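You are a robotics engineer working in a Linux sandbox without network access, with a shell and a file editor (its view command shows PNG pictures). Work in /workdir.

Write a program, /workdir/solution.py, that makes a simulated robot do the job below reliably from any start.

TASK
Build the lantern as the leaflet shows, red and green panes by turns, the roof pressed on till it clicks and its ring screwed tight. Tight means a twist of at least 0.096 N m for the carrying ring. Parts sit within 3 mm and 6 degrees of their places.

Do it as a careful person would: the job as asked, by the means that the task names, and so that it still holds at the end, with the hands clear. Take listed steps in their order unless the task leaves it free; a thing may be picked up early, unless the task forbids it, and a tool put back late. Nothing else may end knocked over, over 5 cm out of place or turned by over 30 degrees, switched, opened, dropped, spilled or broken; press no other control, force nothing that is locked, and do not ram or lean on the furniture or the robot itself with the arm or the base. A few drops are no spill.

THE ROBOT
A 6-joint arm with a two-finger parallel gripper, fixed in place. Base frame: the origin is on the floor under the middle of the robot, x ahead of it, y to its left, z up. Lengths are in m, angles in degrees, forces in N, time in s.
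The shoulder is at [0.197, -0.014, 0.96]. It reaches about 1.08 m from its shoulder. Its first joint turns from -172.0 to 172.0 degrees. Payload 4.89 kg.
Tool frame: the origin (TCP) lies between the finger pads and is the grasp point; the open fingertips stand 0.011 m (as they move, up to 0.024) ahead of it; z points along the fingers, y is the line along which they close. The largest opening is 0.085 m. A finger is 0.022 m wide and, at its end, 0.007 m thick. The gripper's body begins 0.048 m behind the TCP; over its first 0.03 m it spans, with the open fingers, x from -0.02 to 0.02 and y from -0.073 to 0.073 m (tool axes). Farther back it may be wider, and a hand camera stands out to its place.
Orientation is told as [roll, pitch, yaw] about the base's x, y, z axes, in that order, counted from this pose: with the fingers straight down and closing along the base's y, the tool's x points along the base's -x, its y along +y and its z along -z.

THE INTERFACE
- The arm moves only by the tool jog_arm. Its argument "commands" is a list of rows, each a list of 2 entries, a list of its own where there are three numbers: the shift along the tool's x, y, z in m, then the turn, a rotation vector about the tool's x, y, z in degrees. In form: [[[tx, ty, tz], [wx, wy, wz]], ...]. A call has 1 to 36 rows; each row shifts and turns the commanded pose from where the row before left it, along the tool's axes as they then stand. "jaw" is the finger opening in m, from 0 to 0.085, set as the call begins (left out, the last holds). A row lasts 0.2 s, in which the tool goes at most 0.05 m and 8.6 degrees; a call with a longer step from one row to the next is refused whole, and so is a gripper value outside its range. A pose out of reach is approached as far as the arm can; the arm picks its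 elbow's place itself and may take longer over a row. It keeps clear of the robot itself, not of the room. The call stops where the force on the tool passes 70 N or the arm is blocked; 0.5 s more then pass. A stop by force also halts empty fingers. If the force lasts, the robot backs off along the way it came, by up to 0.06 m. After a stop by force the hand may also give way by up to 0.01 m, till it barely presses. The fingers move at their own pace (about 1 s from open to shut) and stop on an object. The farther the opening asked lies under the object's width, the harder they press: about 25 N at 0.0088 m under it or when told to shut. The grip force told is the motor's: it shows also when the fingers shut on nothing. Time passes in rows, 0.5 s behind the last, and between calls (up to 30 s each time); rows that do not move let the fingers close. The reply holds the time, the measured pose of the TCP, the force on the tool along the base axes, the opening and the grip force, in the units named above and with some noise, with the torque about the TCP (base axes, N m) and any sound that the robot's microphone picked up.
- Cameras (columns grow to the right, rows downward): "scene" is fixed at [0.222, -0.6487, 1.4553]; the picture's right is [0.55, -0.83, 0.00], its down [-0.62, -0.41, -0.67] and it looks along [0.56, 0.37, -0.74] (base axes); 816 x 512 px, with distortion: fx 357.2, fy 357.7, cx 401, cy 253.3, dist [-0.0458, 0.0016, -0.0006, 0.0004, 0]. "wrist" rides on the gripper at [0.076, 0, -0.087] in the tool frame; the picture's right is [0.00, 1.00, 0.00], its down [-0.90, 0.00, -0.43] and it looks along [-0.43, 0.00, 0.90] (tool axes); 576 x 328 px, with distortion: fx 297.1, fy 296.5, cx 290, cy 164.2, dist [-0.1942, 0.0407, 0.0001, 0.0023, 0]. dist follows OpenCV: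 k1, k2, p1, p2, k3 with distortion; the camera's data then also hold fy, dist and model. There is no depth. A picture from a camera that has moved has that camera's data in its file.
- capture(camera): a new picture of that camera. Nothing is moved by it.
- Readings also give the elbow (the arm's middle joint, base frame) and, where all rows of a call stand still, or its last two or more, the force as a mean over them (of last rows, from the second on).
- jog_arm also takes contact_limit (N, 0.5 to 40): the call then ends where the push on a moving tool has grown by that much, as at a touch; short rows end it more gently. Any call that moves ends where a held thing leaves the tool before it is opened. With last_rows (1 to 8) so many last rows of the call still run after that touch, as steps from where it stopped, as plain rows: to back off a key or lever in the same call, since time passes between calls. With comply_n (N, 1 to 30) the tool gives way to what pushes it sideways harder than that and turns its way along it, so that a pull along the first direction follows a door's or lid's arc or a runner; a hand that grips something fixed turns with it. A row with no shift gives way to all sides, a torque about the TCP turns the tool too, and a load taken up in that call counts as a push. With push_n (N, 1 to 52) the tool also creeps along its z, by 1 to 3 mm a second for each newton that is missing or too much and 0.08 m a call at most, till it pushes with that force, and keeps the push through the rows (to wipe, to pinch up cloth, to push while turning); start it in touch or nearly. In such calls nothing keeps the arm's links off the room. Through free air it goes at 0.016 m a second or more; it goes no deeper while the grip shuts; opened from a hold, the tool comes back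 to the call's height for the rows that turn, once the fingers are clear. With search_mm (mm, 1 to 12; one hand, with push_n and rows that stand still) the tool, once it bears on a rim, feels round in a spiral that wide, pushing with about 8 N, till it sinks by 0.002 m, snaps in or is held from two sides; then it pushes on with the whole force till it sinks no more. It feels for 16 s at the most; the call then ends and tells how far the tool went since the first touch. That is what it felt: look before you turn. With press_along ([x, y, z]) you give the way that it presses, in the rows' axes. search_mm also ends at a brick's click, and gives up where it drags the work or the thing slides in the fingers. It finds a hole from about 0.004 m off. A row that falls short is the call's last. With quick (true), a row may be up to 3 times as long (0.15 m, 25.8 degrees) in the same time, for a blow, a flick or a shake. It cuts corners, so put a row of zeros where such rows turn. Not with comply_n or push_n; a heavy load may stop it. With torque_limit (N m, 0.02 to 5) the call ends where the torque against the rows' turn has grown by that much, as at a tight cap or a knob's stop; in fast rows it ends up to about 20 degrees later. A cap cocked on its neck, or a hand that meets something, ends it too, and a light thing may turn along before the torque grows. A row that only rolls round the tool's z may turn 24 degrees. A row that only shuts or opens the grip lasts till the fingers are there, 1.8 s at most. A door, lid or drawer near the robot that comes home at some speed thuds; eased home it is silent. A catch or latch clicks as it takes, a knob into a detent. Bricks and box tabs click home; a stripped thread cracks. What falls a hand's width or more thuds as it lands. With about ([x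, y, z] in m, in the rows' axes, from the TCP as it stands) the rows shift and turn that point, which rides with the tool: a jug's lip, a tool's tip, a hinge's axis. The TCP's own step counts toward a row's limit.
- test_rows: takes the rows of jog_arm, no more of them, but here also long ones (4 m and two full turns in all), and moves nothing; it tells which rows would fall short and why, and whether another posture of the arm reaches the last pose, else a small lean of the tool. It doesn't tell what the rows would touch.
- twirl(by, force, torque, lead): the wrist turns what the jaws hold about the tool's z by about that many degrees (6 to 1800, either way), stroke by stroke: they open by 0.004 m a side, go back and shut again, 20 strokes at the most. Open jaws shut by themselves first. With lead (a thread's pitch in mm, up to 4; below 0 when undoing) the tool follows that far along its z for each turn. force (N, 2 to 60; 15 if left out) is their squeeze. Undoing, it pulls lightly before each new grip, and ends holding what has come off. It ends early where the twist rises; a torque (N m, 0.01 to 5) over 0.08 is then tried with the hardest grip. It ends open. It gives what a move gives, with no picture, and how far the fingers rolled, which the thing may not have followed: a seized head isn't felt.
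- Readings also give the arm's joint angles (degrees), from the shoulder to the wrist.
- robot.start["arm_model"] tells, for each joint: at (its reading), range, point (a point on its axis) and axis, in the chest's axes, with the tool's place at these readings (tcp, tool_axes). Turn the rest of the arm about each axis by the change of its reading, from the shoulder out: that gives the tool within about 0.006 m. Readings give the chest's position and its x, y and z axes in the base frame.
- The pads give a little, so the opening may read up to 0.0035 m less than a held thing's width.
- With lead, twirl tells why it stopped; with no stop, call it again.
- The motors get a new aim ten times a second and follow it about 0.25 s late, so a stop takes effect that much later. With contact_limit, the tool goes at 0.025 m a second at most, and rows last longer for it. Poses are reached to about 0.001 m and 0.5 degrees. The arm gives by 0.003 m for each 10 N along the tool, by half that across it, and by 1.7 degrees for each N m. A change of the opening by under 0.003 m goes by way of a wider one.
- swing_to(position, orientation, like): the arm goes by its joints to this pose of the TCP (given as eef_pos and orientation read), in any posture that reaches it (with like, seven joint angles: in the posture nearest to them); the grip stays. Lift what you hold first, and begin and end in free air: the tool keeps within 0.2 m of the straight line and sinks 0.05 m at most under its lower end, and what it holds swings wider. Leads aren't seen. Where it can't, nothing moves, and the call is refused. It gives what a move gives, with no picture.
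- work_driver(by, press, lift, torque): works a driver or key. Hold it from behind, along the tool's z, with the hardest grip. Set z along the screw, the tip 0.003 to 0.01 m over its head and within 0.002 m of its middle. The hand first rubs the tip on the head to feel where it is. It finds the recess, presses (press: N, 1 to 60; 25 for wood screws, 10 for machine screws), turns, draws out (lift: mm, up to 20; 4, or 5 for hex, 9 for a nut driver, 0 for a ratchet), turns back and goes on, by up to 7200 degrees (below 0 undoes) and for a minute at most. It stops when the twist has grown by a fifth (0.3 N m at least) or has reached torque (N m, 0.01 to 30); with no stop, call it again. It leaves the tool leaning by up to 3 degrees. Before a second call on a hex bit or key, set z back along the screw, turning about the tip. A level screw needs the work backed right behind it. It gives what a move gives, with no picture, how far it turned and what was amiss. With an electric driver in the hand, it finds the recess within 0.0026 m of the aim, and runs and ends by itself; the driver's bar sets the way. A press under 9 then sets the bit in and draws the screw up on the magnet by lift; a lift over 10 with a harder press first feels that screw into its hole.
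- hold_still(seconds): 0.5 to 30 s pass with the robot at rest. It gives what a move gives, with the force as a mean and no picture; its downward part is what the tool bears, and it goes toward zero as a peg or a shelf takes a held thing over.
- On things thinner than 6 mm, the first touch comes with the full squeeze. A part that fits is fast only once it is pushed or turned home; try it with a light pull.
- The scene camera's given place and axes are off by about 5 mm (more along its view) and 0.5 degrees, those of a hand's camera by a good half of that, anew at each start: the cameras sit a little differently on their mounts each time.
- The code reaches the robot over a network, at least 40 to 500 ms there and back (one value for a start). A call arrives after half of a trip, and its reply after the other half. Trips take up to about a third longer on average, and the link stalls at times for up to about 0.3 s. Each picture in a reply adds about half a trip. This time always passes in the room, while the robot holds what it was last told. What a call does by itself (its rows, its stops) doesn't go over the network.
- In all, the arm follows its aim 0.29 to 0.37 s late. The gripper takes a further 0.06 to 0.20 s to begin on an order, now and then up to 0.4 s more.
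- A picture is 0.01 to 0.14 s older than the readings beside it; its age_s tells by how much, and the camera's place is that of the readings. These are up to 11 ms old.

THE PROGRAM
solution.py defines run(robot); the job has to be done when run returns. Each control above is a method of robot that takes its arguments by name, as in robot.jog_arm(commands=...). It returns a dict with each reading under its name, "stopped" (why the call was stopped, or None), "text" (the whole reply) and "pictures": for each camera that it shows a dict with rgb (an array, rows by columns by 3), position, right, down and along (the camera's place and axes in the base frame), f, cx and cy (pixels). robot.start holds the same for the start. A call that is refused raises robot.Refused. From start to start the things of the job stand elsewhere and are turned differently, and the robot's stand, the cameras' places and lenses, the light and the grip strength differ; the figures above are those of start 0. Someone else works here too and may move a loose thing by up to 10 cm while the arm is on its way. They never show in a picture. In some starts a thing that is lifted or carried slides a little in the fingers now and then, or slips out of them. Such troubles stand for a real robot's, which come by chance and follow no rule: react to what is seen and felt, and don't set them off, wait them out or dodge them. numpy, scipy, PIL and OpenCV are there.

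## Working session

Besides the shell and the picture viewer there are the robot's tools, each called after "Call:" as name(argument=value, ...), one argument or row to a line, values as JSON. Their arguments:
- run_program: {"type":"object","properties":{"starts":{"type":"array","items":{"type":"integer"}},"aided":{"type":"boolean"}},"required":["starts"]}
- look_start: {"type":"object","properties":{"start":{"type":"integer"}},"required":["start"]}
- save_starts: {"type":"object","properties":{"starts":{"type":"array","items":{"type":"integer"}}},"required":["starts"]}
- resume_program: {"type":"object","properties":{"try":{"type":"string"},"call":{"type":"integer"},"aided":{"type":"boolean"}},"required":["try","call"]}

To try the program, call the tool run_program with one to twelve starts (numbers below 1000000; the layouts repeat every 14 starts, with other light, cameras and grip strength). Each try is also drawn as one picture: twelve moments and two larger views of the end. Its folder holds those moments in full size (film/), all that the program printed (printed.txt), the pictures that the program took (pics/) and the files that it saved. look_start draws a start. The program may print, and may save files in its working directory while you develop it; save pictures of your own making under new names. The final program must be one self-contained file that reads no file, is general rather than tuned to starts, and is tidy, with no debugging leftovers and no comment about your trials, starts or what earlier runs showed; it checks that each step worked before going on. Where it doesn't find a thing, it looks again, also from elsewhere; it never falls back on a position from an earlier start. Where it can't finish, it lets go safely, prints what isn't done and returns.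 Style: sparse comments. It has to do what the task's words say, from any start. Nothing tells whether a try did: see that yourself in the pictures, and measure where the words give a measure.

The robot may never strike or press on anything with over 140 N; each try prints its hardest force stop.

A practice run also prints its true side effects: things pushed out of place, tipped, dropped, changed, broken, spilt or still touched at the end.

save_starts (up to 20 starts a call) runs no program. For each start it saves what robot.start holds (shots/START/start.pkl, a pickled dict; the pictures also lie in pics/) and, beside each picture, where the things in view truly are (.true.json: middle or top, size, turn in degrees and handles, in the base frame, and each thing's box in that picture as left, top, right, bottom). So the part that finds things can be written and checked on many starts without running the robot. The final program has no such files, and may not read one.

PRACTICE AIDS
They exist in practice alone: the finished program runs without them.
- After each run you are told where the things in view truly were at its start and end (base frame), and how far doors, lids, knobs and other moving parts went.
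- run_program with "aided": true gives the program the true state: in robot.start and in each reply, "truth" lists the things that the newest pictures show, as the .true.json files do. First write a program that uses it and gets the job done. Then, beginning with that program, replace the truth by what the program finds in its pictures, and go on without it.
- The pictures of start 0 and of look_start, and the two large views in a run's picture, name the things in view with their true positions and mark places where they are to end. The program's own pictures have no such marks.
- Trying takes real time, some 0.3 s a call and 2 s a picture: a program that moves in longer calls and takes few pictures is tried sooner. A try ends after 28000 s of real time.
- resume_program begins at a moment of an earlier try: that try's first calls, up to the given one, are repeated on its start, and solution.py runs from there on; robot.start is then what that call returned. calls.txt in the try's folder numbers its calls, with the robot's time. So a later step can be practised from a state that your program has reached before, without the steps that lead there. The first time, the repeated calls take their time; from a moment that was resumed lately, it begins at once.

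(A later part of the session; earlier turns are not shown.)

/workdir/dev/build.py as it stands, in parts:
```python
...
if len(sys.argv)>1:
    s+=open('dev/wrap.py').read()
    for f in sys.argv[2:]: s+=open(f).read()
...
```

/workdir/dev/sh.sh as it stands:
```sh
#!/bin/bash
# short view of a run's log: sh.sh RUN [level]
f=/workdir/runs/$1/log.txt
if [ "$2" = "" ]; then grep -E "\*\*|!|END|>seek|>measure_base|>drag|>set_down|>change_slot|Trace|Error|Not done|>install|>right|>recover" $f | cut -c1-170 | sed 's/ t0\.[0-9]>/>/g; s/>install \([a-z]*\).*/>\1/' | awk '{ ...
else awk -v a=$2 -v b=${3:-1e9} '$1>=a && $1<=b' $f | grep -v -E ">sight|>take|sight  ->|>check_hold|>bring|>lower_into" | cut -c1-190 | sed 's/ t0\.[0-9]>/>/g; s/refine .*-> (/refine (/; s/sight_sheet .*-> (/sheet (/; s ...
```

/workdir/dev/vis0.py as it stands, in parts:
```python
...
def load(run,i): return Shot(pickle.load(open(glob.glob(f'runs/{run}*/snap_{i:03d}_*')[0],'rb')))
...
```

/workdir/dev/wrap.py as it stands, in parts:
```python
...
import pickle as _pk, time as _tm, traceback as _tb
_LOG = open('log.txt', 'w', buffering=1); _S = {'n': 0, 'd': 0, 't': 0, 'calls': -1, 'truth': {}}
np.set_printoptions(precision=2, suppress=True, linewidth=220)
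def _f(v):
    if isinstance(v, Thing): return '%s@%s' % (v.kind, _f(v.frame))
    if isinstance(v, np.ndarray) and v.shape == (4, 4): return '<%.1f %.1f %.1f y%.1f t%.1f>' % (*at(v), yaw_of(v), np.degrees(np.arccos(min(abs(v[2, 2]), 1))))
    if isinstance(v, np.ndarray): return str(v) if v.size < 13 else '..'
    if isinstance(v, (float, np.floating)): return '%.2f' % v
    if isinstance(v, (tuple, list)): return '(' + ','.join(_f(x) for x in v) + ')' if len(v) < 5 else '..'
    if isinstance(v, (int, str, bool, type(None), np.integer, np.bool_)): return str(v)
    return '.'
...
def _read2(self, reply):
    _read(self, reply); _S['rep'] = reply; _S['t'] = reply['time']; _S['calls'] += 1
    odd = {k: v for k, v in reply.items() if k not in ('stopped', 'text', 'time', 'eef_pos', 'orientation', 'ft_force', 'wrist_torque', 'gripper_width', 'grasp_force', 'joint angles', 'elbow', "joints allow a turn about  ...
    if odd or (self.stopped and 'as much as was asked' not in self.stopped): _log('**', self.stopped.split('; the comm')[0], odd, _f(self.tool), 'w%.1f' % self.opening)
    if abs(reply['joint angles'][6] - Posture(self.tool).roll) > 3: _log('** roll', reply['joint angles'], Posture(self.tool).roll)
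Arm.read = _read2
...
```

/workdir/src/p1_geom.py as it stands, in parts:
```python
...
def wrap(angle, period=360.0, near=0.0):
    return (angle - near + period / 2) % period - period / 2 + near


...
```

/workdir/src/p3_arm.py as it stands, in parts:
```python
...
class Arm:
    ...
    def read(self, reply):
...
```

Call:
run_program(
  starts=[1,2,3,5],
  aided=true,
)

```text
start 1: the program ran to its end; ended at 825 s after 500 calls; force stops 0; side effects: none; picture: runs/014_start1/film.png
truly, at the start (base frame, m): lantern base middle [0.838, -0.272, 0.795], turned -133.0 degrees; red glass pane middle [0.983, 0.035, 0.779], turned -45.0 degrees; red glass pane middle [0.955, 0.007, 0.779], turned -45.0 degrees; green glass pane middle [0.926, -0.021, 0.779], turned -45.0 degrees; red glass pane middle [0.898, -0.05, 0.779], turned -45.0 degrees; green glass pane middle [0.87, -0.078, 0.779], turned -45.0 degrees; green glass pane middle [0.841, -0.106, 0.779], turned -45.0 degrees; pierced band middle [0.601, -0.346, 0.762], turned -45.0 degrees; pierced band middle [0.573, -0.375, 0.762], turned -45.0 degrees; pierced band middle [0.544, -0.403, 0.762], turned -45.0 degrees; pierced band middle [0.516, -0.431, 0.762], turned -45.0 degrees; pierced band middle [0.488, -0.46, 0.762], turned -45.0 degrees; pierced band middle [0.46, -0.488, 0.762], turned -45.0 degrees; candle cup middle [1.008, -0.034, 0.765], turned 44.0 degrees; tea light middle [1.064, -0.084, 0.748], turned -134.0 degrees; lantern roof middle [0.722, -0.455, 0.777], turned 28.0 degrees
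truly, at the end (base frame, m): lantern base middle [0.838, -0.272, 0.795], turned -133.0 degrees; red glass pane middle [0.786, -0.261, 0.789], turned -103.0 degrees; green glass pane middle [0.823, -0.221, 0.789], turned 18.0 degrees; pierced band middle [0.786, -0.261, 0.834], turned -103.0 degrees; pierced band middle [0.822, -0.221, 0.834], turned 17.0 degrees; lantern roof middle [0.838, -0.272, 0.879], turned 47.0 degrees; carrying ring middle [0.712, -0.519, 0.747], turned -107.0 degrees
Not done: could not fit the ring

start 2: the program ran to its end; ended at 791 s after 485 calls; force stops 0; side effects: ln ring is still touched; picture: runs/014_start2/film.png
truly, at the start (base frame, m): lantern base middle [0.99, -0.31, 0.795], turned 56.0 degrees; red glass pane middle [0.983, -0.035, 0.779], turned -45.0 degrees; red glass pane middle [0.955, -0.064, 0.779], turned -45.0 degrees; green glass pane middle [0.926, -0.092, 0.779], turned -45.0 degrees; red glass pane middle [0.898, -0.12, 0.779], turned -45.0 degrees; green glass pane middle [0.87, -0.149, 0.779], turned -45.0 degrees; green glass pane middle [0.841, -0.177, 0.779], turned -45.0 degrees; pierced band middle [0.601, -0.417, 0.762], turned -45.0 degrees; pierced band middle [0.573, -0.445, 0.762], turned -45.0 degrees; pierced band middle [0.544, -0.474, 0.762], turned -45.0 degrees; pierced band middle [0.516, -0.502, 0.762], turned -45.0 degrees; pierced band middle [0.488, -0.53, 0.762], turned -45.0 degrees; pierced band middle [0.46, -0.559, 0.762], turned -45.0 degrees; candle cup middle [0.83, -0.519, 0.765], turned 117.0 degrees; tea light middle [0.833, -0.386, 0.748], turned -167.0 degrees; lantern roof middle [0.66, -0.639, 0.777], turned 98.0 degrees
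truly, at the end (base frame, m): lantern base middle [0.802, -0.329, 0.795], turned 26.0 degrees; red glass pane middle [0.758, -0.299, 0.789], turned 57.0 degrees; green glass pane middle [0.806, -0.276, 0.789], turned -4.0 degrees; pierced band middle [0.757, -0.3, 0.834], turned 56.0 degrees; pierced band middle [0.805, -0.275, 0.834], turned -3.0 degrees; lantern roof middle [0.802, -0.329, 0.879], turned 87.0 degrees; carrying ring middle [0.804, -0.331, 0.941], turned -124.0 degrees; leaflet middle [0.96, -0.726, 0.873], turned -137.0 degrees
Not done: the ring doesn't go into its place

start 3: the program ran to its end; ended at 418 s after 273 calls; force stops 0; side effects: ln pane0 is still touched; picture: runs/014_start3/film.png
truly, at the start (base frame, m): lantern base middle [0.867, -0.318, 0.795], turned 122.0 degrees; red glass pane middle [1.018, 0.0, 0.779], turned -45.0 degrees; red glass pane middle [0.99, -0.028, 0.779], turned -45.0 degrees; green glass pane middle [0.962, -0.057, 0.779], turned -45.0 degrees; red glass pane middle [0.933, -0.085, 0.779], turned -45.0 degrees; green glass pane middle [0.905, -0.113, 0.779], turned -45.0 degrees; green glass pane middle [0.877, -0.141, 0.779], turned -45.0 degrees; pierced band middle [0.636, -0.382, 0.762], turned -45.0 degrees; pierced band middle [0.608, -0.41, 0.762], turned -45.0 degrees; pierced band middle [0.58, -0.438, 0.762], turned -45.0 degrees; pierced band middle [0.552, -0.467, 0.762], turned -45.0 degrees; pierced band middle [0.523, -0.495, 0.762], turned -45.0 degrees; pierced band middle [0.495, -0.523, 0.762], turned -45.0 degrees; candle cup middle [1.119, -0.122, 0.765], turned 23.0 degrees; tea light middle [0.976, -0.178, 0.748], turned 123.0 degrees; lantern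 roof middle [0.729, -0.568, 0.777], turned -129.0 degrees
truly, at the end (base frame, m): lantern base middle [0.827, -0.296, 0.795], turned 128.0 degrees; red glass pane middle [0.931, -0.087, 0.792], turned -45.0 degrees; red glass pane middle [0.794, -0.254, 0.789], turned 38.0 degrees; green glass pane middle [0.962, -0.057, 0.779], turned -45.0 degrees; red glass pane middle [0.88, -0.287, 0.789], turned -82.0 degrees; green glass pane middle [0.905, -0.113, 0.779], turned -45.0 degrees; green glass pane middle [0.877, -0.141, 0.779], turned -45.0 degrees; pierced band middle [0.636, -0.382, 0.762], turned -45.0 degrees; pierced band middle [0.608, -0.41, 0.762], turned -45.0 degrees; pierced band middle [0.58, -0.438, 0.762], turned -45.0 degrees; pierced band middle [0.552, -0.467, 0.762], turned -45.0 degrees; pierced band middle [0.523, -0.495, 0.762], turned -45.0 degrees; pierced band middle [0.495, -0.523, 0.762], turned -45.0 degrees; candle cup middle [0.828, -0.295, 0.783], turned 9.0 degrees; tea light middle [0.828, -0.295, 0.809], turned 113.0 degrees; lantern roof middle [0.729, -0.568, 0.777], turned -129.0 degrees
Not done: the red doesn't go into its place

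start 5: the program ran to its end; ended at 392 s after 238 calls; force stops 0; side effects: ln pane2 is still touched; picture: runs/014_start5/film.png
truly, at the start (base frame, m): lantern base middle [0.874, -0.329, 0.795], turned 91.0 degrees; red glass pane middle [1.018, 0.071, 0.779], turned -45.0 degrees; red glass pane middle [0.99, 0.042, 0.779], turned -45.0 degrees; green glass pane middle [0.962, 0.014, 0.779], turned -45.0 degrees; red glass pane middle [0.933, -0.014, 0.779], turned -45.0 degrees; green glass pane middle [0.905, -0.042, 0.779], turned -45.0 degrees; green glass pane middle [0.877, -0.071, 0.779], turned -45.0 degrees; pierced band middle [0.636, -0.311, 0.762], turned -45.0 degrees; pierced band middle [0.608, -0.339, 0.762], turned -45.0 degrees; pierced band middle [0.58, -0.368, 0.762], turned -45.0 degrees; pierced band middle [0.552, -0.396, 0.762], turned -45.0 degrees; pierced band middle [0.523, -0.424, 0.762], turned -45.0 degrees; pierced band middle [0.495, -0.453, 0.762], turned -45.0 degrees; candle cup middle [0.796, -0.196, 0.765], turned -33.0 degrees; tea light middle [0.972, -0.116, 0.748], turned -51.0 degrees; lantern roof middle [0.735, -0.478, 0.777], turned 23.0 degrees
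truly, at the end (base frame, m): lantern base middle [0.813, -0.323, 0.795], turned 71.0 degrees; red glass pane middle [1.018, 0.071, 0.779], turned -45.0 degrees; red glass pane middle [0.932, -0.014, 0.793], turned -45.0 degrees; green glass pane middle [0.962, 0.014, 0.779], turned -45.0 degrees; red glass pane middle [0.866, -0.312, 0.789], turned -79.0 degrees; green glass pane middle [0.905, -0.042, 0.779], turned -45.0 degrees; green glass pane middle [0.877, -0.071, 0.779], turned -45.0 degrees; pierced band middle [0.636, -0.311, 0.762], turned -45.0 degrees; candle cup middle [0.813, -0.323, 0.783], turned -36.0 degrees; tea light middle [0.814, -0.322, 0.809], turned -63.0 degrees
Not done: the red doesn't go into its place
```

```bash
cd /workdir; for r in runs/014*; do echo == $r; dev/sh.sh $(basename $r); done
```

```text
== runs/014_start1
  22.4 #16  >measure_base 
>cup@46 
  62.0 #32   >set_down cup@<1008.4 -34.4 739.6 y-42.2>
>tea@110 
 126.5 #71   >set_down tea@<1063.3 -84.1 739.6 y5.4>
>red@168 >red@196 >red@229 
 241.6 #136   >change_slot red@<982.5 35.6 747.6 y-45.0>
>green@295 >green@333 >green@371 >band@405 >band@434 >band@465 
 481.0 #280   ** stopped in row 3: the held thing left the tool {} <543.3 -403.3 816.1 y-45.2> w0.2
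 481.0 #280  !bring Lost it slipped out of the fingers
 494.4 #289   !pick Lost it slipped out of the fingers
 494.4 #289  !take Lost it slipped out of the fingers
>band@522 >band@553 >band@579 >roof@615 
 644.1 #383    ** stopped in row 3: the force on the tool changed by as much as was asked {'heard': 'snap'} <837.8 -272.2 918.7 y-15.1> w26.4
>ring@648 
 668.2 #396   ** stopped in row 14: the held thing left the tool {'heard': 'thud'} <700.6 -471.3 980.3 y-33.0> w0.2
 668.2 #396  !bring Lost it slipped out of the fingers
 668.2 #396  >seek ring@<578.1 -646.5 739.6 y-113.5>
 717.7 #430    !sight Lost it isn't where it stood
 717.7 #430   !pick Lost it isn't where it stood
 717.7 #430  !take Lost it isn't where it stood
 717.7 #430  >seek ring@<695.4 -515.8 739.6 y-212.2>
 745.5 #448    !sight Lost it isn't where it stood
 745.5 #448   !pick Lost it isn't where it stood
 745.5 #448  !take Lost it isn't where it stood
 745.5 #448  >seek ring@<696.1 -513.9 739.6 y-225.7>
 773.1 #466    !sight Lost it isn't where it stood
 773.1 #466   !pick Lost it isn't where it stood
 773.1 #466  !take Lost it isn't where it stood
 773.1 #466  >seek ring@<695.1 -516.6 739.6 y-243.5>
 800.8 #484    !sight Lost it isn't where it stood
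 800.8 #484   !pick Lost it isn't where it stood
 800.8 #484  !take Lost it isn't where it stood
 800.8 #484  >seek ring@<695.1 -516.8 739.6 y-243.6>
 824.3 #500 !install Trouble could not fit the ring
 824.3 #500 END real 534 s, cpu 17 mount [-1.44  0.45 -2.01]
== runs/014_start2
  40.8 #23  >set_down tea@<836.9 -385.3 736.7 y-26.5>,..
  62.6 #34  >set_down cup@<834.9 -519.2 736.7 y-33.8>,..
  74.7 #39  >drag_base [ 802.17 -315.21]
  98.7 #50   >seek base@<801.9 -313.6 736.7 y-3.8>
 122.5 #66  >drag_base [ 802.17 -327.21]
 139.2 #75  >measure_base 
>cup@158 >tea@194 >red@221 >red@254 >red@290 
 302.0 #172   >change_slot red@<983.0 -35.3 747.6 y-45.2>
>green@369 >green@398 >green@424 >band@460 >band@491 >band@519 >band@547 >band@572 >band@606 >roof@633 
 663.3 #388    ** stopped in row 9: the force on the tool changed by as much as was asked {'heard': 'snap'} <802.2 -329.0 918.1 y-58.4> w25.4
>ring@667 
 699.0 #410   **  {'heard': 'pop'} <803.5 -326.8 961.5 y56.3> w5.4
 777.0 #473    **  {'heard': 'snap'} <800.8 -330.5 961.6 y56.8> w5.4
 790.6 #485  !lower_into Trouble the ring doesn't go into its place
 790.6 #485 !install Trouble the ring doesn't go into its place
 790.6 #485 END real 586 s, cpu 12 mount [-0.09 -1.05 -2.54]
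== runs/014_start3
  45.0 #25  >set_down tea@<976.1 -177.3 738.6 y9.1>,..
  70.8 #35    **  {'the forearm leant on something, up to 29 N': ''} <1115.8 -121.2 797.3 y-181.4 t45.4> w62.4
  71.8 #36    **  {'the forearm leant on something, up to 38 N': '', 'hardest press of base, trunk or arm so far': '38 N'} <1115.1 -123.1 795.7 y-181.3 t45.2> w62.4
  72.9 #37    **  {'the forearm leant on something, up to 41 N': '', 'hardest press of base, trunk or arm so far': '40 N'} <1114.9 -122.1 796.4 y-181.7 t45.7> w62.4
  74.0 #38    **  {'the forearm leant on something, up to 48 N': '', 'hardest press of base, trunk or arm so far': '48 N'} <1114.5 -121.2 794.9 y-181.7 t45.3> w62.4
  75.0 #39    ** stopped in row 1: the arm was blocked (forearm on something outside) {'the forearm leant on something, up to 55 N': '', 'hardest press of base, trunk or 
  76.5 #40   **  {'the forearm leant on something, up to 12 N': '', 'hardest press of base, trunk or arm so far': '51 N', 'stops so far': 1} <1115.9 -122.5 811.1 y-181.6 
  76.5 #40  >set_down cup@<1120.2 -122.5 738.6 y-181.6>,..
  82.9 #41   **  {'hardest press of base, trunk or arm so far': '51 N', 'stops so far': 1} <652.0 -252.4 813.0 y-198.1 t45.0> w44.5
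  85.7 #42    ** stopped in row 10: the force on the tool changed by as much as was asked {'hardest press of base, trunk or arm so far': '51 N', 'stops so far': 1} <652.7
  86.8 #43    ** stopped in row 3: the force on the tool changed by as much as was asked {'hardest press of base, trunk or arm so far': '51 N', 'stops so far': 1} <652.6 
  88.1 #44   **  {'hardest press of base, trunk or arm so far': '51 N', 'stops so far': 1} <653.9 -251.9 792.8 y-198.1 t44.9> w56.1
  89.5 #45   **  {'hardest press of base, trunk or arm so far': '51 N', 'stops so far': 1} <626.8 -243.6 820.4 y-198.2 t45.0> w56.1
  89.5 #45  >drag_base [ 813.9  -303.17]
  97.4 #46   **  {'hardest press of base, trunk or arm so far': '51 N', 'stops so far': 1} <813.3 -289.1 889.4 y-27.9> w34.2
  98.3 #47   **  {'hardest press of base, trunk or arm so far': '51 N', 'stops so far': 1} <813.4 -289.1 889.6 y-27.9> w34.2
  99.7 #49    **  {'hardest press of base, trunk or arm so far': '51 N', 'stops so far': 1} <820.6 -286.8 862.8 y-33.1> w34.2
 100.8 #50    **  {'hardest press of base, trunk or arm so far': '51 N', 'stops so far': 1} <820.5 -286.9 864.9 y-33.1> w34.2
 101.9 #51    **  {'hardest press of base, trunk or arm so far': '51 N', 'stops so far': 1} <820.5 -286.0 865.0 y-33.1> w34.2
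 104.2 #52    **  {'hardest press of base, trunk or arm so far': '51 N', 'stops so far': 1} <820.7 -285.0 842.5 y-33.1> w34.2
 106.0 #53    **  {'hardest press of base, trunk or arm so far': '51 N', 'stops so far': 1} <820.2 -285.5 842.4 y-33.1> w18.5
 108.9 #54    **  {'hardest press of base, trunk or arm so far': '51 N', 'stops so far': 1} <768.7 -271.9 842.2 y-33.2> w18.1
 110.7 #55   **  {'hardest press of base, trunk or arm so far': '51 N', 'stops so far': 1} <768.7 -271.9 842.2 y-33.2> w30.4
 112.2 #56   **  {'hardest press of base, trunk or arm so far': '51 N', 'stops so far': 1} <767.5 -269.4 887.7 y-33.2> w30.4
 112.2 #57  >measure_base 
 117.2 #58   **  {'hardest press of base, trunk or arm so far': '51 N', 'stops so far': 1} <846.4 -285.5 917.9 y-151.1> w85.0
 120.8 #60   **  {'hardest press of base, trunk or arm so far': '51 N', 'stops so far': 1} <818.1 -235.2 908.8 y-80.9 t19.5> w85.0
 124.3 #62   **  {'hardest press of base, trunk or arm so far': '51 N', 'stops so far': 1} <818.4 -291.8 919.9 y-21.1 t5.3> w85.0
 127.8 #64   **  {'hardest press of base, trunk or arm so far': '51 N', 'stops so far': 1} <780.2 -334.6 908.2 y39.0 t19.5> w85.0
 131.5 #66   **  {'hardest press of base, trunk or arm so far': '51 N', 'stops so far': 1} <834.1 -316.1 919.6 y-251.3> w85.0
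>cup@131 
 137.7 #68    **  {'hardest press of base, trunk or arm so far': '51 N', 'stops so far': 1} <658.0 -255.4 839.3 y-22.9> w62.3
 139.0 #70     **  {'hardest press of base, trunk or arm so far': '51 N', 'stops so far': 1} <656.8 -254.5 816.8 y-23.3> w62.3
 140.2 #71     **  {'hardest press of base, trunk or arm so far': '51 N', 'stops so far': 1} <658.0 -255.8 817.2 y-23.3> w62.3
 141.3 #72     **  {'hardest press of base, trunk or arm so far': '51 N', 'stops so far': 1} <658.1 -254.6 818.3 y-23.3> w62.3
 142.4 #73     **  {'hardest press of base, trunk or arm so far': '51 N', 'stops so far': 1} <657.0 -255.5 817.1 y-23.3> w62.3
 144.7 #74     **  {'hardest press of base, trunk or arm so far': '51 N', 'stops so far': 1} <657.9 -255.3 794.1 y-23.3> w62.3
 146.7 #75     **  {'hardest press of base, trunk or arm so far': '51 N', 'stops so far': 1} <658.0 -254.9 794.4 y-23.3> w44.6
 148.2 #76    **  {'hardest press of base, trunk or arm so far': '51 N', 'stops so far': 1} <658.8 -254.9 813.9 y-23.3> w44.6
 149.7 #77  **  {'hardest press of base, trunk or arm so far': '51 N', 'stops so far': 1} <658.9 -256.3 927.4 y-23.3> w44.6
 153.2 #79   **  {'hardest press of base, trunk or arm so far': '51 N', 'stops so far': 1} <825.7 -296.4 844.8 y-21.6> w44.6
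 154.6 #81    **  {'hardest press of base, trunk or arm so far': '51 N', 'stops so far': 1} <827.7 -294.9 827.9 y-21.6> w44.6
 155.7 #82    **  {'hardest press of base, trunk or arm so far': '51 N', 'stops so far': 1} <827.7 -295.9 828.2 y-21.6> w44.6
 157.4 #83    ** stopped in row 6: the force on the tool changed by as much as was asked {'hardest press of base, trunk or arm so far': '51 N', 'stops so far': 1} <827.9 
 159.5 #84    ** stopped in row 7: the force on the tool changed by as much as was asked {'hardest press of base, trunk or arm so far': '51 N', 'stops so far': 1} <829.4 
 160.7 #85    ** stopped in row 3: the force on the tool changed by as much as was asked {'hardest press of base, trunk or arm so far': '51 N', 'stops so far': 1} <829.1 
 162.3 #86  **  {'hardest press of base, trunk or arm so far': '51 N', 'stops so far': 1} <829.4 -293.3 812.5 y-21.6> w56.6
 164.0 #87  **  {'hardest press of base, trunk or arm so far': '51 N', 'stops so far': 1} <829.5 -293.8 900.8 y-21.6> w56.6
>tea@164 
 166.3 #88    **  {'hardest press of base, trunk or arm so far': '51 N', 'stops so far': 1} <765.0 -149.1 817.6 y-11.9> w56.6
 167.7 #90     **  {'hardest press of base, trunk or arm so far': '51 N', 'stops so far': 1} <766.0 -146.5 791.6 y-11.4> w56.6
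 168.8 #91     **  {'hardest press of base, trunk or arm so far': '51 N', 'stops so far': 1} <764.6 -147.1 791.5 y-11.4> w56.6
 169.9 #92     **  {'hardest press of base, trunk or arm so far': '51 N', 'stops so far': 1} <765.6 -147.3 792.4 y-11.4> w56.6
 172.2 #93     **  {'hardest press of base, trunk or arm so far': '51 N', 'stops so far': 1} <765.6 -146.0 770.1 y-11.4> w56.6
 173.4 #94     **  {'hardest press of base, trunk or arm so far': '51 N', 'stops so far': 1} <765.7 -148.0 770.8 y-11.4> w56.6
 175.7 #95     **  {'hardest press of base, trunk or arm so far': '51 N', 'stops so far': 1} <765.7 -148.1 770.9 y-11.4> w37.5
 177.2 #96    **  {'hardest press of base, trunk or arm so far': '51 N', 'stops so far': 1} <765.5 -146.9 792.1 y-11.4> w37.5
 178.7 #97  **  {'hardest press of base, trunk or arm so far': '51 N', 'stops so far': 1} <766.2 -148.2 904.6 y-11.4> w37.5
 182.1 #99   **  {'hardest press of base, trunk or arm so far': '51 N', 'stops so far': 1} <826.7 -295.0 858.6 y-21.6> w37.5
 183.2 #101    **  {'hardest press of base, trunk or arm so far': '51 N', 'stops so far': 1} <827.7 -295.7 846.4 y-21.6> w37.5
 184.3 #102    **  {'hardest press of base, trunk or arm so far': '51 N', 'stops so far': 1} <828.3 -296.2 845.1 y-21.6> w37.5
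 185.5 #103    **  {'hardest press of base, trunk or arm so far': '51 N', 'stops so far': 1} <828.3 -296.2 845.2 y-21.6> w37.5
 186.6 #104    **  {'hardest press of base, trunk or arm so far': '51 N', 'stops so far': 1} <828.3 -296.2 845.2 y-21.6> w37.5
 187.7 #105    **  {'hardest press of base, trunk or arm so far': '51 N', 'stops so far': 1} <827.3 -296.3 844.2 y-21.6> w37.5
 188.8 #106    **  {'hardest press of base, trunk or arm so far': '51 N', 'stops so far': 1} <827.3 -295.3 845.2 y-21.6> w37.5
 189.9 #107    **  {'hardest press of base, trunk or arm so far': '51 N', 'stops so far': 1} <828.1 -295.2 845.3 y-21.6> w37.5
 192.4 #108    ** stopped in row 9: the force on the tool changed by as much as was asked {'hardest press of base, trunk or arm so far': '51 N', 'stops so far': 1} <829.0
 193.7 #109    ** stopped in row 2: the force on the tool changed by as much as was asked {'hardest press of base, trunk or arm so far': '51 N', 'stops so far': 1} <828.9
 195.2 #110  **  {'hardest press of base, trunk or arm so far': '51 N', 'stops so far': 1} <828.9 -295.0 831.9 y-21.6> w50.7
 196.7 #111  **  {'hardest press of base, trunk or arm so far': '51 N', 'stops so far': 1} <827.9 -295.4 900.0 y-21.6> w50.7
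>red@196 
 199.3 #112    **  {'hardest press of base, trunk or arm so far': '51 N', 'stops so far': 1} <938.2 -83.3 857.9 y-45.4> w15.6
 200.7 #114     **  {'hardest press of base, trunk or arm so far': '51 N', 'stops so far': 1} <934.1 -83.8 836.5 y-44.9> w15.6
 203.1 #115     **  {'hardest press of base, trunk or arm so far': '51 N', 'stops so far': 1} <935.5 -84.9 815.7 y-44.9> w15.6
 204.2 #116     **  {'hardest press of base, trunk or arm so far': '51 N', 'stops so far': 1} <934.5 -83.4 814.4 y-44.9> w15.6
 205.9 #117     **  {'hardest press of base, trunk or arm so far': '51 N', 'stops so far': 1} <934.2 -83.8 814.5 y-44.9> w2.8
 207.5 #118    **  {'hardest press of base, trunk or arm so far': '51 N', 'stops so far': 1} <935.2 -83.1 835.0 y-44.9> w2.8
 211.4 #119   **  {'hardest press of base, trunk or arm so far': '51 N', 'stops so far': 1} <878.5 -287.8 935.7 y-81.6> w2.8
 212.8 #122    **  {'hardest press of base, trunk or arm so far': '51 N', 'stops so far': 1} <880.6 -287.9 921.9 y-81.6> w2.8
 213.9 #123    **  {'hardest press of base, trunk or arm so far': '51 N', 'stops so far': 1} <880.5 -287.0 922.9 y-81.6> w2.8
 215.7 #124    ** stopped in row 6: the force on the tool changed by as much as was asked {'hardest press of base, trunk or arm so far': '51 N', 'stops so far': 1} <880.7
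 220.3 #125    ** stopped in row 20: the force on the tool changed by as much as was asked {'hardest press of base, trunk or arm so far': '51 N', 'stops so far': 1} <880.
 221.9 #126    ** stopped in row 5: the force on the tool changed by as much as was asked {'hardest press of base, trunk or arm so far': '51 N', 'stops so far': 1} <880.5
 223.3 #127    ** stopped in row 3: the force on the tool changed by as much as was asked {'hardest press of base, trunk or arm so far': '51 N', 'stops so far': 1} <880.5
 224.4 #128    ** stopped in row 2: the force on the tool changed by as much as was asked {'hardest press of base, trunk or arm so far': '51 N', 'stops so far': 1} <880.4
 225.8 #129  **  {'hardest press of base, trunk or arm so far': '51 N', 'stops so far': 1} <879.5 -285.9 824.6 y-81.5> w12.0
 227.3 #130  **  {'hardest press of base, trunk or arm so far': '51 N', 'stops so far': 1} <879.4 -288.2 898.9 y-81.5> w12.0
>red@227 
 230.0 #131    **  {'hardest press of base, trunk or arm so far': '51 N', 'stops so far': 1} <991.8 -20.8 861.1 y-45.4 t8.9> w16.0
 231.3 #133     **  {'hardest press of base, trunk or arm so far': '51 N', 'stops so far': 1} <987.1 -23.0 835.1 y-45.4 t8.9> w16.0
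 233.7 #134     **  {'hardest press of base, trunk or arm so far': '51 N', 'stops so far': 1} <986.3 -23.6 812.9 y-45.4 t8.9> w16.0
 234.6 #135     **  {'hardest press of base, trunk or arm so far': '51 N', 'stops so far': 1} <989.8 -25.9 813.0 y-44.9 t8.9> w16.0
 236.5 #136     **  {'hardest press of base, trunk or arm so far': '51 N', 'stops so far': 1} <989.5 -26.3 813.1 y-44.9 t9.2> w2.6
 238.1 #137    **  {'hardest press of base, trunk or arm so far': '51 N', 'stops so far': 1} <988.7 -27.5 833.4 y-44.8 t9.2> w2.6
 238.1 #137   >change_slot red@<990.6 -27.1 748.3 y-44.9>
 241.6 #138    **  {'hardest press of base, trunk or arm so far': '51 N', 'stops so far': 1} <933.4 -80.2 842.7 y-44.8 t9.1> w2.6
 242.9 #140      **  {'hardest press of base, trunk or arm so far': '51 N', 'stops so far': 1} <933.1 -83.1 826.7 y-44.7 t9.0> w2.6
< truncated lines 154-185 >
...se, trunk or arm so far': '51 N', 'stops so far': 1} <794.1 -254.3 920.3 y38.4> w2.8
 291.1 #176    **  {'hardest press of base, trunk or arm so far': '51 N', 'stops so far': 1} <795.1 -253.3 922.1 y38.4> w2.8
 292.2 #177    **  {'hardest press of base, trunk or arm so far': '51 N', 'stops so far': 1} <795.0 -253.3 923.2 y38.4> w2.8
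 293.3 #178    **  {'hardest press of base, trunk or arm so far': '51 N', 'stops so far': 1} <794.2 -252.3 921.6 y38.4> w2.8
 294.5 #179    **  {'hardest press of base, trunk or arm so far': '51 N', 'stops so far': 1} <794.1 -252.3 921.7 y38.4> w2.8
 295.6 #180    **  {'hardest press of base, trunk or arm so far': '51 N', 'stops so far': 1} <794.3 -253.4 922.5 y38.4> w2.8
 301.1 #181    ** stopped in row 24: the force on the tool changed by as much as was asked {'hardest press of base, trunk or arm so far': '51 N', 'stops so far': 1} <795.
 302.5 #182    ** stopped in row 4: the force on the tool changed by as much as was asked {'hardest press of base, trunk or arm so far': '51 N', 'stops so far': 1} <794.8
 303.6 #183    ** stopped in row 2: the force on the tool changed by as much as was asked {'hardest press of base, trunk or arm so far': '51 N', 'stops so far': 1} <794.7
 304.9 #184  **  {'hardest press of base, trunk or arm so far': '51 N', 'stops so far': 1} <794.7 -253.5 824.1 y38.4> w12.0
 306.5 #185  **  {'hardest press of base, trunk or arm so far': '51 N', 'stops so far': 1} <793.8 -251.5 900.8 y38.4> w12.0
>red@306 
 311.0 #186    **  {'hardest press of base, trunk or arm so far': '51 N', 'stops so far': 1} <1010.1 12.0 855.1 y-45.5 t17.9> w16.1
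 312.3 #188     **  {'hardest press of base, trunk or arm so far': '51 N', 'stops so far': 1} <1010.4 8.9 833.8 y-45.0 t17.9> w16.1
 313.4 #189     **  {'hardest press of base, trunk or arm so far': '51 N', 'stops so far': 1} <1011.7 7.8 835.1 y-45.0 t17.9> w16.1
 314.6 #190     **  {'hardest press of base, trunk or arm so far': '51 N', 'stops so far': 1} <1012.6 8.7 835.3 y-45.0 t17.9> w16.1
 315.7 #191     **  {'hardest press of base, trunk or arm so far': '51 N', 'stops so far': 1} <1011.6 8.6 835.3 y-45.0 t17.9> w16.1
 318.0 #192     **  {'hardest press of base, trunk or arm so far': '51 N', 'stops so far': 1} <1017.3 3.5 814.3 y-45.0 t17.9> w16.1
 319.2 #193     **  {'hardest press of base, trunk or arm so far': '51 N', 'stops so far': 1} <1016.3 3.4 814.3 y-45.0 t17.9> w16.1
 320.9 #194     **  {'hardest press of base, trunk or arm so far': '51 N', 'stops so far': 1} <1016.1 3.2 814.2 y-45.0 t17.9> w2.9
 322.4 #195    **  {'hardest press of base, trunk or arm so far': '51 N', 'stops so far': 1} <1016.0 4.2 832.9 y-45.0 t17.9> w2.9
 322.4 #195   >change_slot red@<1019.4 0.7 748.3 y-45.0>
 326.4 #196    **  {'hardest press of base, trunk or arm so far': '51 N', 'stops so far': 1} <930.4 -82.8 843.7 y-45.0 t18.0> w2.9
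 327.7 #198      **  {'hardest press of base, trunk or arm so far': '51 N', 'stops so far': 1} <931.8 -82.5 829.3 y-44.5 t18.0> w2.9
 328.8 #199      **  {'hardest press of base, trunk or arm so far': '51 N', 'stops so far': 1} <931.7 -83.7 829.3 y-44.5 t18.0> w2.9
 329.9 #200      **  {'hardest press of base, trunk or arm so far': '51 N', 'stops so far': 1} <930.9 -82.8 827.9 y-44.5 t18.0> w2.9
 331.4 #201      ** stopped in row 5: the force on the tool changed by as much as was asked {'hardest press of base, trunk or arm so far': '51 N', 'stops so far': 1} <930
 332.7 #202      ** stopped in row 3: the force on the tool changed by as much as was asked {'hardest press of base, trunk or arm so far': '51 N', 'stops so far': 1} <930
 333.7 #203     **  {'hardest press of base, trunk or arm so far': '51 N', 'stops so far': 1} <931.2 -83.5 828.3 y-44.5 t18.0> w2.9
 334.8 #204      **  {'hardest press of base, trunk or arm so far': '51 N', 'stops so far': 1} <931.3 -82.3 828.0 y-44.5 t18.0> w2.9
 336.5 #205      ** stopped in row 6: the force on the tool changed by as much as was asked {'hardest press of base, trunk or arm so far': '51 N', 'stops so far': 1} <931
 337.8 #206      ** stopped in row 3: the force on the tool changed by as much as was asked {'hardest press of base, trunk or arm so far': '51 N', 'stops so far': 1} <931
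 338.7 #207     **  {'hardest press of base, trunk or arm so far': '51 N', 'stops so far': 1} <931.5 -82.5 828.2 y-44.5 t18.0> w2.9
 339.8 #208      **  {'hardest press of base, trunk or arm so far': '51 N', 'stops so far': 1} <931.5 -83.7 828.2 y-44.5 t18.0> w2.9
 341.0 #209      **  {'hardest press of base, trunk or arm so far': '51 N', 'stops so far': 1} <929.5 -83.6 826.9 y-44.5 t18.0> w2.9
 342.1 #210      **  {'hardest press of base, trunk or arm so far': '51 N', 'stops so far': 1} <929.3 -83.5 828.6 y-44.5 t18.0> w2.9
 343.2 #211      **  {'hardest press of base, trunk or arm so far': '51 N', 'stops so far': 1} <930.3 -83.5 828.5 y-44.5 t18.0> w2.9
 344.8 #212      ** stopped in row 5: the force on the tool changed by as much as was asked {'hardest press of base, trunk or arm so far': '51 N', 'stops so far': 1} <929
 346.4 #213      ** stopped in row 4: the force on the tool changed by as much as was asked {'hardest press of base, trunk or arm so far': '51 N', 'stops so far': 1} <930
 347.3 #214     **  {'hardest press of base, trunk or arm so far': '51 N', 'stops so far': 1} <931.3 -83.6 828.4 y-44.5 t18.0> w2.9
 348.4 #215      **  {'hardest press of base, trunk or arm so far': '51 N', 'stops so far': 1} <931.3 -83.9 827.3 y-44.5 t18.0> w2.9
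 349.5 #216      **  {'hardest press of base, trunk or arm so far': '51 N', 'stops so far': 1} <932.4 -83.9 827.2 y-44.5 t18.0> w2.9
 351.1 #217      ** stopped in row 5: the force on the tool changed by as much as was asked {'hardest press of base, trunk or arm so far': '51 N', 'stops so far': 1} <931
 352.4 #218      ** stopped in row 3: the force on the tool changed by as much as was asked {'hardest press of base, trunk or arm so far': '51 N', 'stops so far': 1} <931
 353.3 #219     **  {'hardest press of base, trunk or arm so far': '51 N', 'stops so far': 1} <931.0 -84.7 828.0 y-44.5 t18.0> w2.9
 354.2 #220      **  {'hardest press of base, trunk or arm so far': '51 N', 'stops so far': 1} <929.8 -82.6 828.1 y-44.5 t18.0> w2.9
 355.4 #221      **  {'hardest press of base, trunk or arm so far': '51 N', 'stops so far': 1} <930.1 -81.4 828.2 y-44.5 t18.0> w2.9
 356.5 #222      **  {'hardest press of base, trunk or arm so far': '51 N', 'stops so far': 1} <930.1 -81.5 828.2 y-44.5 t18.0> w2.9
 358.1 #223      ** stopped in row 5: the force on the tool changed by as much as was asked {'hardest press of base, trunk or arm so far': '51 N', 'stops so far': 1} <930
 359.3 #224      ** stopped in row 3: the force on the tool changed by as much as was asked {'hardest press of base, trunk or arm so far': '51 N', 'stops so far': 1} <930
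 360.2 #225     **  {'hardest press of base, trunk or arm so far': '51 N', 'stops so far': 1} <930.4 -79.6 827.9 y-44.5 t18.0> w2.9
 361.1 #226      **  {'hardest press of base, trunk or arm so far': '51 N', 'stops so far': 1} <933.7 -83.8 827.8 y-45.0 t17.6> w2.9
 362.2 #227      **  {'hardest press of base, trunk or arm so far': '51 N', 'stops so far': 1} <933.6 -82.5 827.9 y-44.5 t18.0> w2.9
 364.0 #228      ** stopped in row 6: the force on the tool changed by as much as was asked {'hardest press of base, trunk or arm so far': '51 N', 'stops so far': 1} <932
 365.2 #229      ** stopped in row 3: the force on the tool changed by as much as was asked {'hardest press of base, trunk or arm so far': '51 N', 'stops so far': 1} <932
 366.1 #230     **  {'hardest press of base, trunk or arm so far': '51 N', 'stops so far': 1} <932.6 -83.7 828.2 y-44.5 t18.0> w2.9
 367.1 #231      **  {'hardest press of base, trunk or arm so far': '51 N', 'stops so far': 1} <929.7 -83.6 828.3 y-44.5 t18.0> w2.9
 368.2 #232      **  {'hardest press of base, trunk or arm so far': '51 N', 'stops so far': 1} <928.9 -82.5 828.0 y-44.5 t18.0> w2.9
 369.3 #233      **  {'hardest press of base, trunk or arm so far': '51 N', 'stops so far': 1} <928.9 -82.6 828.0 y-44.5 t18.0> w2.9
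 370.5 #234      **  {'hardest press of base, trunk or arm so far': '51 N', 'stops so far': 1} <927.8 -83.3 828.1 y-44.5 t18.0> w2.9
 371.6 #235      **  {'hardest press of base, trunk or arm so far': '51 N', 'stops so far': 1} <928.8 -83.5 827.9 y-44.5 t18.0> w2.9
 373.4 #236      ** stopped in row 6: the force on the tool changed by as much as was asked {'hardest press of base, trunk or arm so far': '51 N', 'stops so far': 1} <928
 374.6 #237      ** stopped in row 3: the force on the tool changed by as much as was asked {'hardest press of base, trunk or arm so far': '51 N', 'stops so far': 1} <928
 375.5 #238     **  {'hardest press of base, trunk or arm so far': '51 N', 'stops so far': 1} <929.1 -82.7 828.1 y-45.0 t17.9> w2.9
 376.6 #239      **  {'hardest press of base, trunk or arm so far': '51 N', 'stops so far': 1} <931.3 -85.0 828.3 y-45.0 t17.9> w2.9
 378.4 #240      ** stopped in row 6: the force on the tool changed by as much as was asked {'hardest press of base, trunk or arm so far': '51 N', 'stops so far': 1} <930
 379.7 #241      ** stopped in row 3: the force on the tool changed by as much as was asked {'hardest press of base, trunk or arm so far': '51 N', 'stops so far': 1} <930
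 380.8 #242     **  {'hardest press of base, trunk or arm so far': '51 N', 'stops so far': 1} <929.0 -84.1 827.6 y-45.0 t17.9> w2.9
 381.7 #243      **  {'hardest press of base, trunk or arm so far': '51 N', 'stops so far': 1} <931.7 -81.1 827.7 y-44.5 t17.9> w2.9
 382.9 #244      **  {'hardest press of base, trunk or arm so far': '51 N', 'stops so far': 1} <931.7 -81.3 828.0 y-44.5 t17.9> w2.9
 384.0 #245      **  {'hardest press of base, trunk or arm so far': '51 N', 'stops so far': 1} <931.6 -80.6 828.8 y-44.5 t17.9> w2.9
 385.7 #246      ** stopped in row 5: the force on the tool changed by as much as was asked {'hardest press of base, trunk or arm so far': '51 N', 'stops so far': 1} <932
 387.0 #247      ** stopped in row 3: the force on the tool changed by as much as was asked {'hardest press of base, trunk or arm so far': '51 N', 'stops so far': 1} <931
 388.3 #248     **  {'hardest press of base, trunk or arm so far': '51 N', 'stops so far': 1} <932.8 -79.8 828.0 y-44.5 t17.9> w2.9
 389.2 #249      **  {'hardest press of base, trunk or arm so far': '51 N', 'stops so far': 1} <933.3 -86.0 828.8 y-44.5 t17.9> w2.9
 390.4 #250      **  {'hardest press of base, trunk or arm so far': '51 N', 'stops so far': 1} <933.6 -86.1 827.4 y-44.5 t17.9> w2.9
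 391.5 #251      **  {'hardest press of base, trunk or arm so far': '51 N', 'stops so far': 1} <932.2 -84.2 828.4 y-44.5 t17.9> w2.9
 392.6 #252      **  {'hardest press of base, trunk or arm so far': '51 N', 'stops so far': 1} <933.1 -85.2 828.0 y-44.5 t17.9> w2.9
 394.2 #253      ** stopped in row 5: the force on the tool changed by as much as was asked {'hardest press of base, trunk or arm so far': '51 N', 'stops so far': 1} <933
 395.5 #254      ** stopped in row 3: the force on the tool changed by as much as was asked {'hardest press of base, trunk or arm so far': '51 N', 'stops so far': 1} <933
 396.4 #255     **  {'hardest press of base, trunk or arm so far': '51 N', 'stops so far': 1} <933.1 -84.1 827.3 y-44.5 t17.9> w2.9
 397.6 #256      **  {'hardest press of base, trunk or arm so far': '51 N', 'stops so far': 1} <929.1 -80.8 827.8 y-44.9 t17.9> w2.9
 399.4 #257      ** stopped in row 6: the force on the tool changed by as much as was asked {'hardest press of base, trunk or arm so far': '51 N', 'stops so far': 1} <928
 400.6 #258      ** stopped in row 3: the force on the tool changed by as much as was asked {'hardest press of base, trunk or arm so far': '51 N', 'stops so far': 1} <929
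 401.6 #259     **  {'hardest press of base, trunk or arm so far': '51 N', 'stops so far': 1} <929.3 -81.4 828.1 y-45.0 t17.9> w2.9
 402.5 #260      **  {'hardest press of base, trunk or arm so far': '51 N', 'stops so far': 1} <933.1 -80.5 828.9 y-44.4 t17.9> w2.9
 404.3 #261      ** stopped in row 6: the force on the tool changed by as much as was asked {'hardest press of base, trunk or arm so far': '51 N', 'stops so far': 1} <933
 405.5 #262      ** stopped in row 3: the force on the tool changed by as much as was asked {'hardest press of base, trunk or arm so far': '51 N', 'stops so far': 1} <932
 406.4 #263     **  {'hardest press of base, trunk or arm so far': '51 N', 'stops so far': 1} <932.2 -81.4 827.7 y-44.5 t17.9> w2.9
 407.4 #264      **  {'hardest press of base, trunk or arm so far': '51 N', 'stops so far': 1} <928.6 -84.3 828.6 y-44.5 t17.9> w2.9
 408.5 #265      **  {'hardest press of base, trunk or arm so far': '51 N', 'stops so far': 1} <929.6 -85.4 827.5 y-44.5 t17.9> w2.9
 409.6 #266      **  {'hardest press of base, trunk or arm so far': '51 N', 'stops so far': 1} <928.6 -85.5 828.1 y-44.5 t17.9> w2.9
 410.8 #267      **  {'hardest press of base, trunk or arm so far': '51 N', 'stops so far': 1} <929.6 -85.3 828.1 y-44.5 t17.9> w2.9
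 411.9 #268      **  {'hardest press of base, trunk or arm so far': '51 N', 'stops so far': 1} <929.6 -85.3 828.1 y-44.5 t17.9> w2.9
 413.0 #269      **  {'hardest press of base, trunk or arm so far': '51 N', 'stops so far': 1} <929.6 -85.3 828.1 y-44.5 t17.9> w2.9
 414.1 #270      **  {'hardest press of base, trunk or arm so far': '51 N', 'stops so far': 1} <928.9 -84.5 828.0 y-44.5 t17.9> w2.9
 415.7 #271      ** stopped in row 5: the force on the tool changed by as much as was asked {'hardest press of base, trunk or arm so far': '51 N', 'stops so far': 1} <928
 417.0 #272      ** stopped in row 3: the force on the tool changed by as much as was asked {'hardest press of base, trunk or arm so far': '51 N', 'stops so far': 1} <928
 418.1 #273     **  {'hardest press of base, trunk or arm so far': '51 N', 'stops so far': 1} <928.0 -84.0 827.9 y-44.5 t17.9> w2.9
 418.1 #273    !lower_into Trouble the red doesn't go into its place
 418.1 #273   !change_slot Trouble the red doesn't go into its place
 418.1 #273  !take Trouble the red doesn't go into its place
 418.1 #273 !install Trouble the red doesn't go into its place
 418.1 #273 END real 257 s, cpu 10 mount [1.6  3.72 2.33]
== runs/014_start5
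  49.9 #27  >set_down cup@<799.0 -195.6 738.4 y-14.6>,..
  78.1 #42  >set_down tea@<974.5 -114.9 738.4 y-7.2>,..
  90.8 #47  >drag_base [ 813.93 -303.6 ]
 109.4 #57  >measure_base 
>cup@132 >tea@166 >red@203 >red@246 
 262.8 #144   >change_slot red@<992.1 43.9 747.9 y-44.8>
 392.3 #238    !lower_into Trouble the red doesn't go into its place
 392.3 #238   !change_slot Trouble the red doesn't go into its place
 392.3 #238  !take Trouble the red doesn't go into its place
 392.3 #238 !install Trouble the red doesn't go into its place
 392.3 #238 END real 230 s, cpu 9 mount [ 2.63 -0.13  1.65]
```

```bash
cd /workdir; python3 - <<'E'
p='dev/wrap.py'; s=open(p).read()
s=s.replace("and not k.startswith('stopped')}","and not k.startswith('stopped') and 'so far' not in k}")
s=s.replace("    if abs(reply['joint angles'][6]","    _JT.write('%.1f #%d %s %s w%.1f F%s T%s %s\\n' % (_S['t'], _S['calls'], _f(self.tool), reply['joint angles'], self.opening, reply.get('mean force', reply['ft_force']), reply['wrist_torque'], self.stopped[:60]))\n    if abs(reply['joint angles'][6]")
s=s.replace("_LOG = open(","_JT = open('joints.txt', 'w', buffering=1); _LOG = open(")
open(p,'w').write(s)
E
cat > dev/sh.sh <<'E'
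#!/bin/bash
f=/workdir/runs/$1/log.txt
flt() { grep -v -E "\*\* +\{'hardest|as much as was asked \{'hardest" $f; }
if [ "$2" = "" ]; then flt | grep -E "\*\*|!|END|>seek|>measure_base|>drag|>set_down|>change_slot|Trace|Error|Not done|>install|>right|>recover" | grep -v -E "!take|!install|!bring|'snap'" | cut -c1-150 | sed 's/ t0\.[0-9]>/>/g; s/>install \([a-z]*\).*/>\1/; s/  */ /g; s/stopped in row//' | awk '{ if ($3 ~ /^>(cup|tea|red|green|band|roof|ring)$/) printf "%s@%d ", $3, $1; else printf "\n%s\n", $0 }' | grep -v '^$' | head -${N:-30}
else flt | awk -v a=$2 -v b=${3:-1e9} '$1>=a && $1<=b' | grep -v -E ">sight|>take|sight  ->|>check_hold|>bring|>lower_into" | sed 's/ t0\.[0-9]>/>/g; s/refine .*-> (/refine (/; s/sight_sheet .*-> (/sheet (/; s/settle .*None/settle/; s/feel .*->/feel/; s/  */ /g' | cut -c1-150 | head -${N:-45}; fi
E
dev/sh.sh 014_start5 246 300; python3 - <<'E'
import pickle,glob
for f in sorted(glob.glob('/workdir/runs/014_start3/snap*'))[9:11]:
    d=pickle.load(open(f,'rb')); print(f[-10:],d['rep']['joint angles'],d['rep']['elbow'],d['rep']['eef_pos'])
E
```

```text
 246.1 #134 >install red,<-26.8 46.5 18.0 y-150.0>,(0,180),110.00
 246.1 #134 >pick red@<994.4 45.1 747.9 y-224.9>
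 246.1 #134 plan red@<994.4 45.1 747.9 y-224.9> -> (-44.87,9) 
 249.6 #135 TRUTH red glass pane [ 866. -312. 789.] yaw -79.0 tilt 0
 249.6 #136 snap 26
 249.6 #136 sheet (<990.6 42.5 747.9 y-224.9>,1.00) d[0.8 4.5 0. ]
 255.3 #140 settle miss[-0.22 0.11 -0.04]
 257.8 #141 feel False <991.3 45.7 814.3 y-44.6 t9.1> F[ 0.3 -0.7 -0.4]
 259.1 #142 settle miss[0.21 0.18 0.63]
 261.0 #143 grip -> 3.00 
 262.8 #144 pick -> 9 
 262.8 #144 >change_slot red@<992.1 43.9 747.9 y-44.8>
 266.5 #145 TRUTH red glass pane [936. -12. 810.] yaw -45.0 tilt 0
 266.5 #146 snap 27
 266.5 #146 sheet (<936.5 -12.1 778.8 y-44.8>,1.00) d[0.8 0. 0. ]
 272.1 #150 settle miss[-0.42 0.15 0.11]
 275.4 #152 feel True <934.1 -11.8 821.8 y-44.9 t9.0> F[-0.5 0.2 0.9]
 280.4 #156 settle miss[ 0.17 -0.31 -0.37]
 283.7 #158 feel True <935.5 -11.2 821.9 y-44.9 t8.9> F[0.9 0.8 0.4]
 287.4 #161 settle miss[ 0.02 -0.17 0.33]
 290.9 #163 feel True <933.6 -11.8 821.8 y-44.9 t9.0> F[1. 0.4 1.2]
 297.3 #168 settle miss[-0.17 -0.12 0.23]
_009_x.pkl [-16.6, 75.3, 0.0, 36.2, 155.5, 79.5, 169.1] [0.4554, -0.1127, 1.0657] [1.0816, -0.1185, 0.8226]
_010_x.pkl [-30.7, 48.6, 0.0, 57.5, 106.2, 89.7, -2.8] [0.3362, -0.1568, 1.2409] [0.8134, -0.2891, 0.8896]
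```

```bash
cd /workdir; N=22 dev/sh.sh 014_start2 660 712; echo; N=12 dev/sh.sh 014_start1 648 670
```

```text
 660.7 #387 settle miss[-0.2 -0.73 -0.1 ]
 663.3 #388 ** stopped in row 9: the force on the tool changed by as much as was asked {'heard': 'snap'} <802.2 -329.0 918.1 y-58.4> w25.4
 664.6 #389 feel True <802.2 -329.0 918.1 y-58.4> F[-0.7 -0.7 -0.8]
 664.6 #389 lower_into -> 0.10 
 664.6 #389 >press_roof <802.2 -328.7 841.6 y26.5>
 667.6 #391 >install ring,<0.0 0.0 172.4 y0.0>,..,175.50
 667.6 #391 >pick ring@<386.1 -620.4 739.6 y-225.1>
 667.6 #391 plan ring@<386.1 -620.4 739.6 y-225.1> -> (-45.09,0) 
 672.2 #392 TRUTH lantern roof [ 802. -329. 879.] yaw 86.0 tilt 0
 672.2 #393 snap 73
 672.2 #393 refine (<386.7 -621.3 739.6 y-225.4>,[0.97]) d<-1.0 0.2 0.0 y-0.3>
 674.9 #395 settle miss[ 0.31 0.5 -0.46]
 677.3 #396 feel False <385.8 -621.5 780.3 y-45.5> F[-0.1 -0.3 0.4]
 678.4 #397 settle miss[-0.39 -0.2 -0.06]
 680.4 #398 grip -> 6.00 
 682.0 #399 pick -> 0 
 684.2 #401 snap 74
 684.2 #401 refine (<386.6 -620.5 939.8 y-45.5>,[0.1]) d<-0.1 0.4 -0.3 y0.0>
 689.3 #402 bring -> <802.2 -328.7 912.0 y56.5> 
 695.1 #407 settle miss[-0.35 0.06 -0.7 ]
 698.0 #409 feel True <802.4 -328.5 957.6 y56.3> F[-2.1 -2.5 1.3]
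 699.0 #410 ** {'heard': 'pop'} <803.5 -326.8 961.5 y56.3> w5.4

 648.4 #386 >install ring,<0.0 0.0 172.4 y0.0>,..,175.50
 648.4 #386 >pick ring@<577.7 -646.2 739.6 y66.3>
 648.4 #386 plan ring@<577.7 -646.2 739.6 y66.3> -> (246.30,0) 
 653.5 #387 TRUTH lantern roof [ 838. -272. 879.] yaw 47.0 tilt 0
 653.5 #388 snap 63
 653.5 #388 refine (<578.1 -646.5 739.6 y66.9>,[0.99]) d<-0.0 -0.5 0.0 y0.6>
 655.0 #389 settle miss[-0.21 0.18 -0.3 ]
 657.4 #390 feel False <578.7 -647.4 781.4 y-113.4> F[ 0. -0.8 -0.5]
 658.6 #391 settle miss[-0.11 0.38 -0.1 ]
 660.6 #392 grip -> 6.10 
 662.3 #393 pick -> 0 
 664.5 #395 snap 64
```

```bash
cd /workdir; cat > dev/sn.py <<'E'
# sn.py out cols scale RUN:id[,id..] ...   montage of snaps
import sys,pickle,cv2,numpy as np
out,cols,sc=sys.argv[1],int(sys.argv[2]),float(sys.argv[3]); ims=[]
for a in sys.argv[4:]:
    r,ids=a.split(':')
    for i in ids.split(','):
        d=pickle.load(open(f'/workdir/runs/{r}/snap_{int(i):03d}_x.pkl','rb')); im=cv2.resize(d['rgb'][:,:,::-1].copy(),None,fx=sc,fy=sc,interpolation=cv2.INTER_CUBIC if sc>1 else cv2.INTER_AREA)
        cv2.putText(im,f'{r[:3]}s{r[9:]}:{i}',(3,14),0,.45,(0,255,255),1); ims.append(im)
while len(ims)%cols: ims.append(ims[0]*0)
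cv2.imwrite('/workdir/v/'+out,np.vstack([np.hstack(ims[i:i+cols]) for i in range(0,len(ims),cols)]))
E
python3 dev/sn.py a.png 2 1 014_start2:73,74 014_start1:64,73
```

```text
(no output)
```

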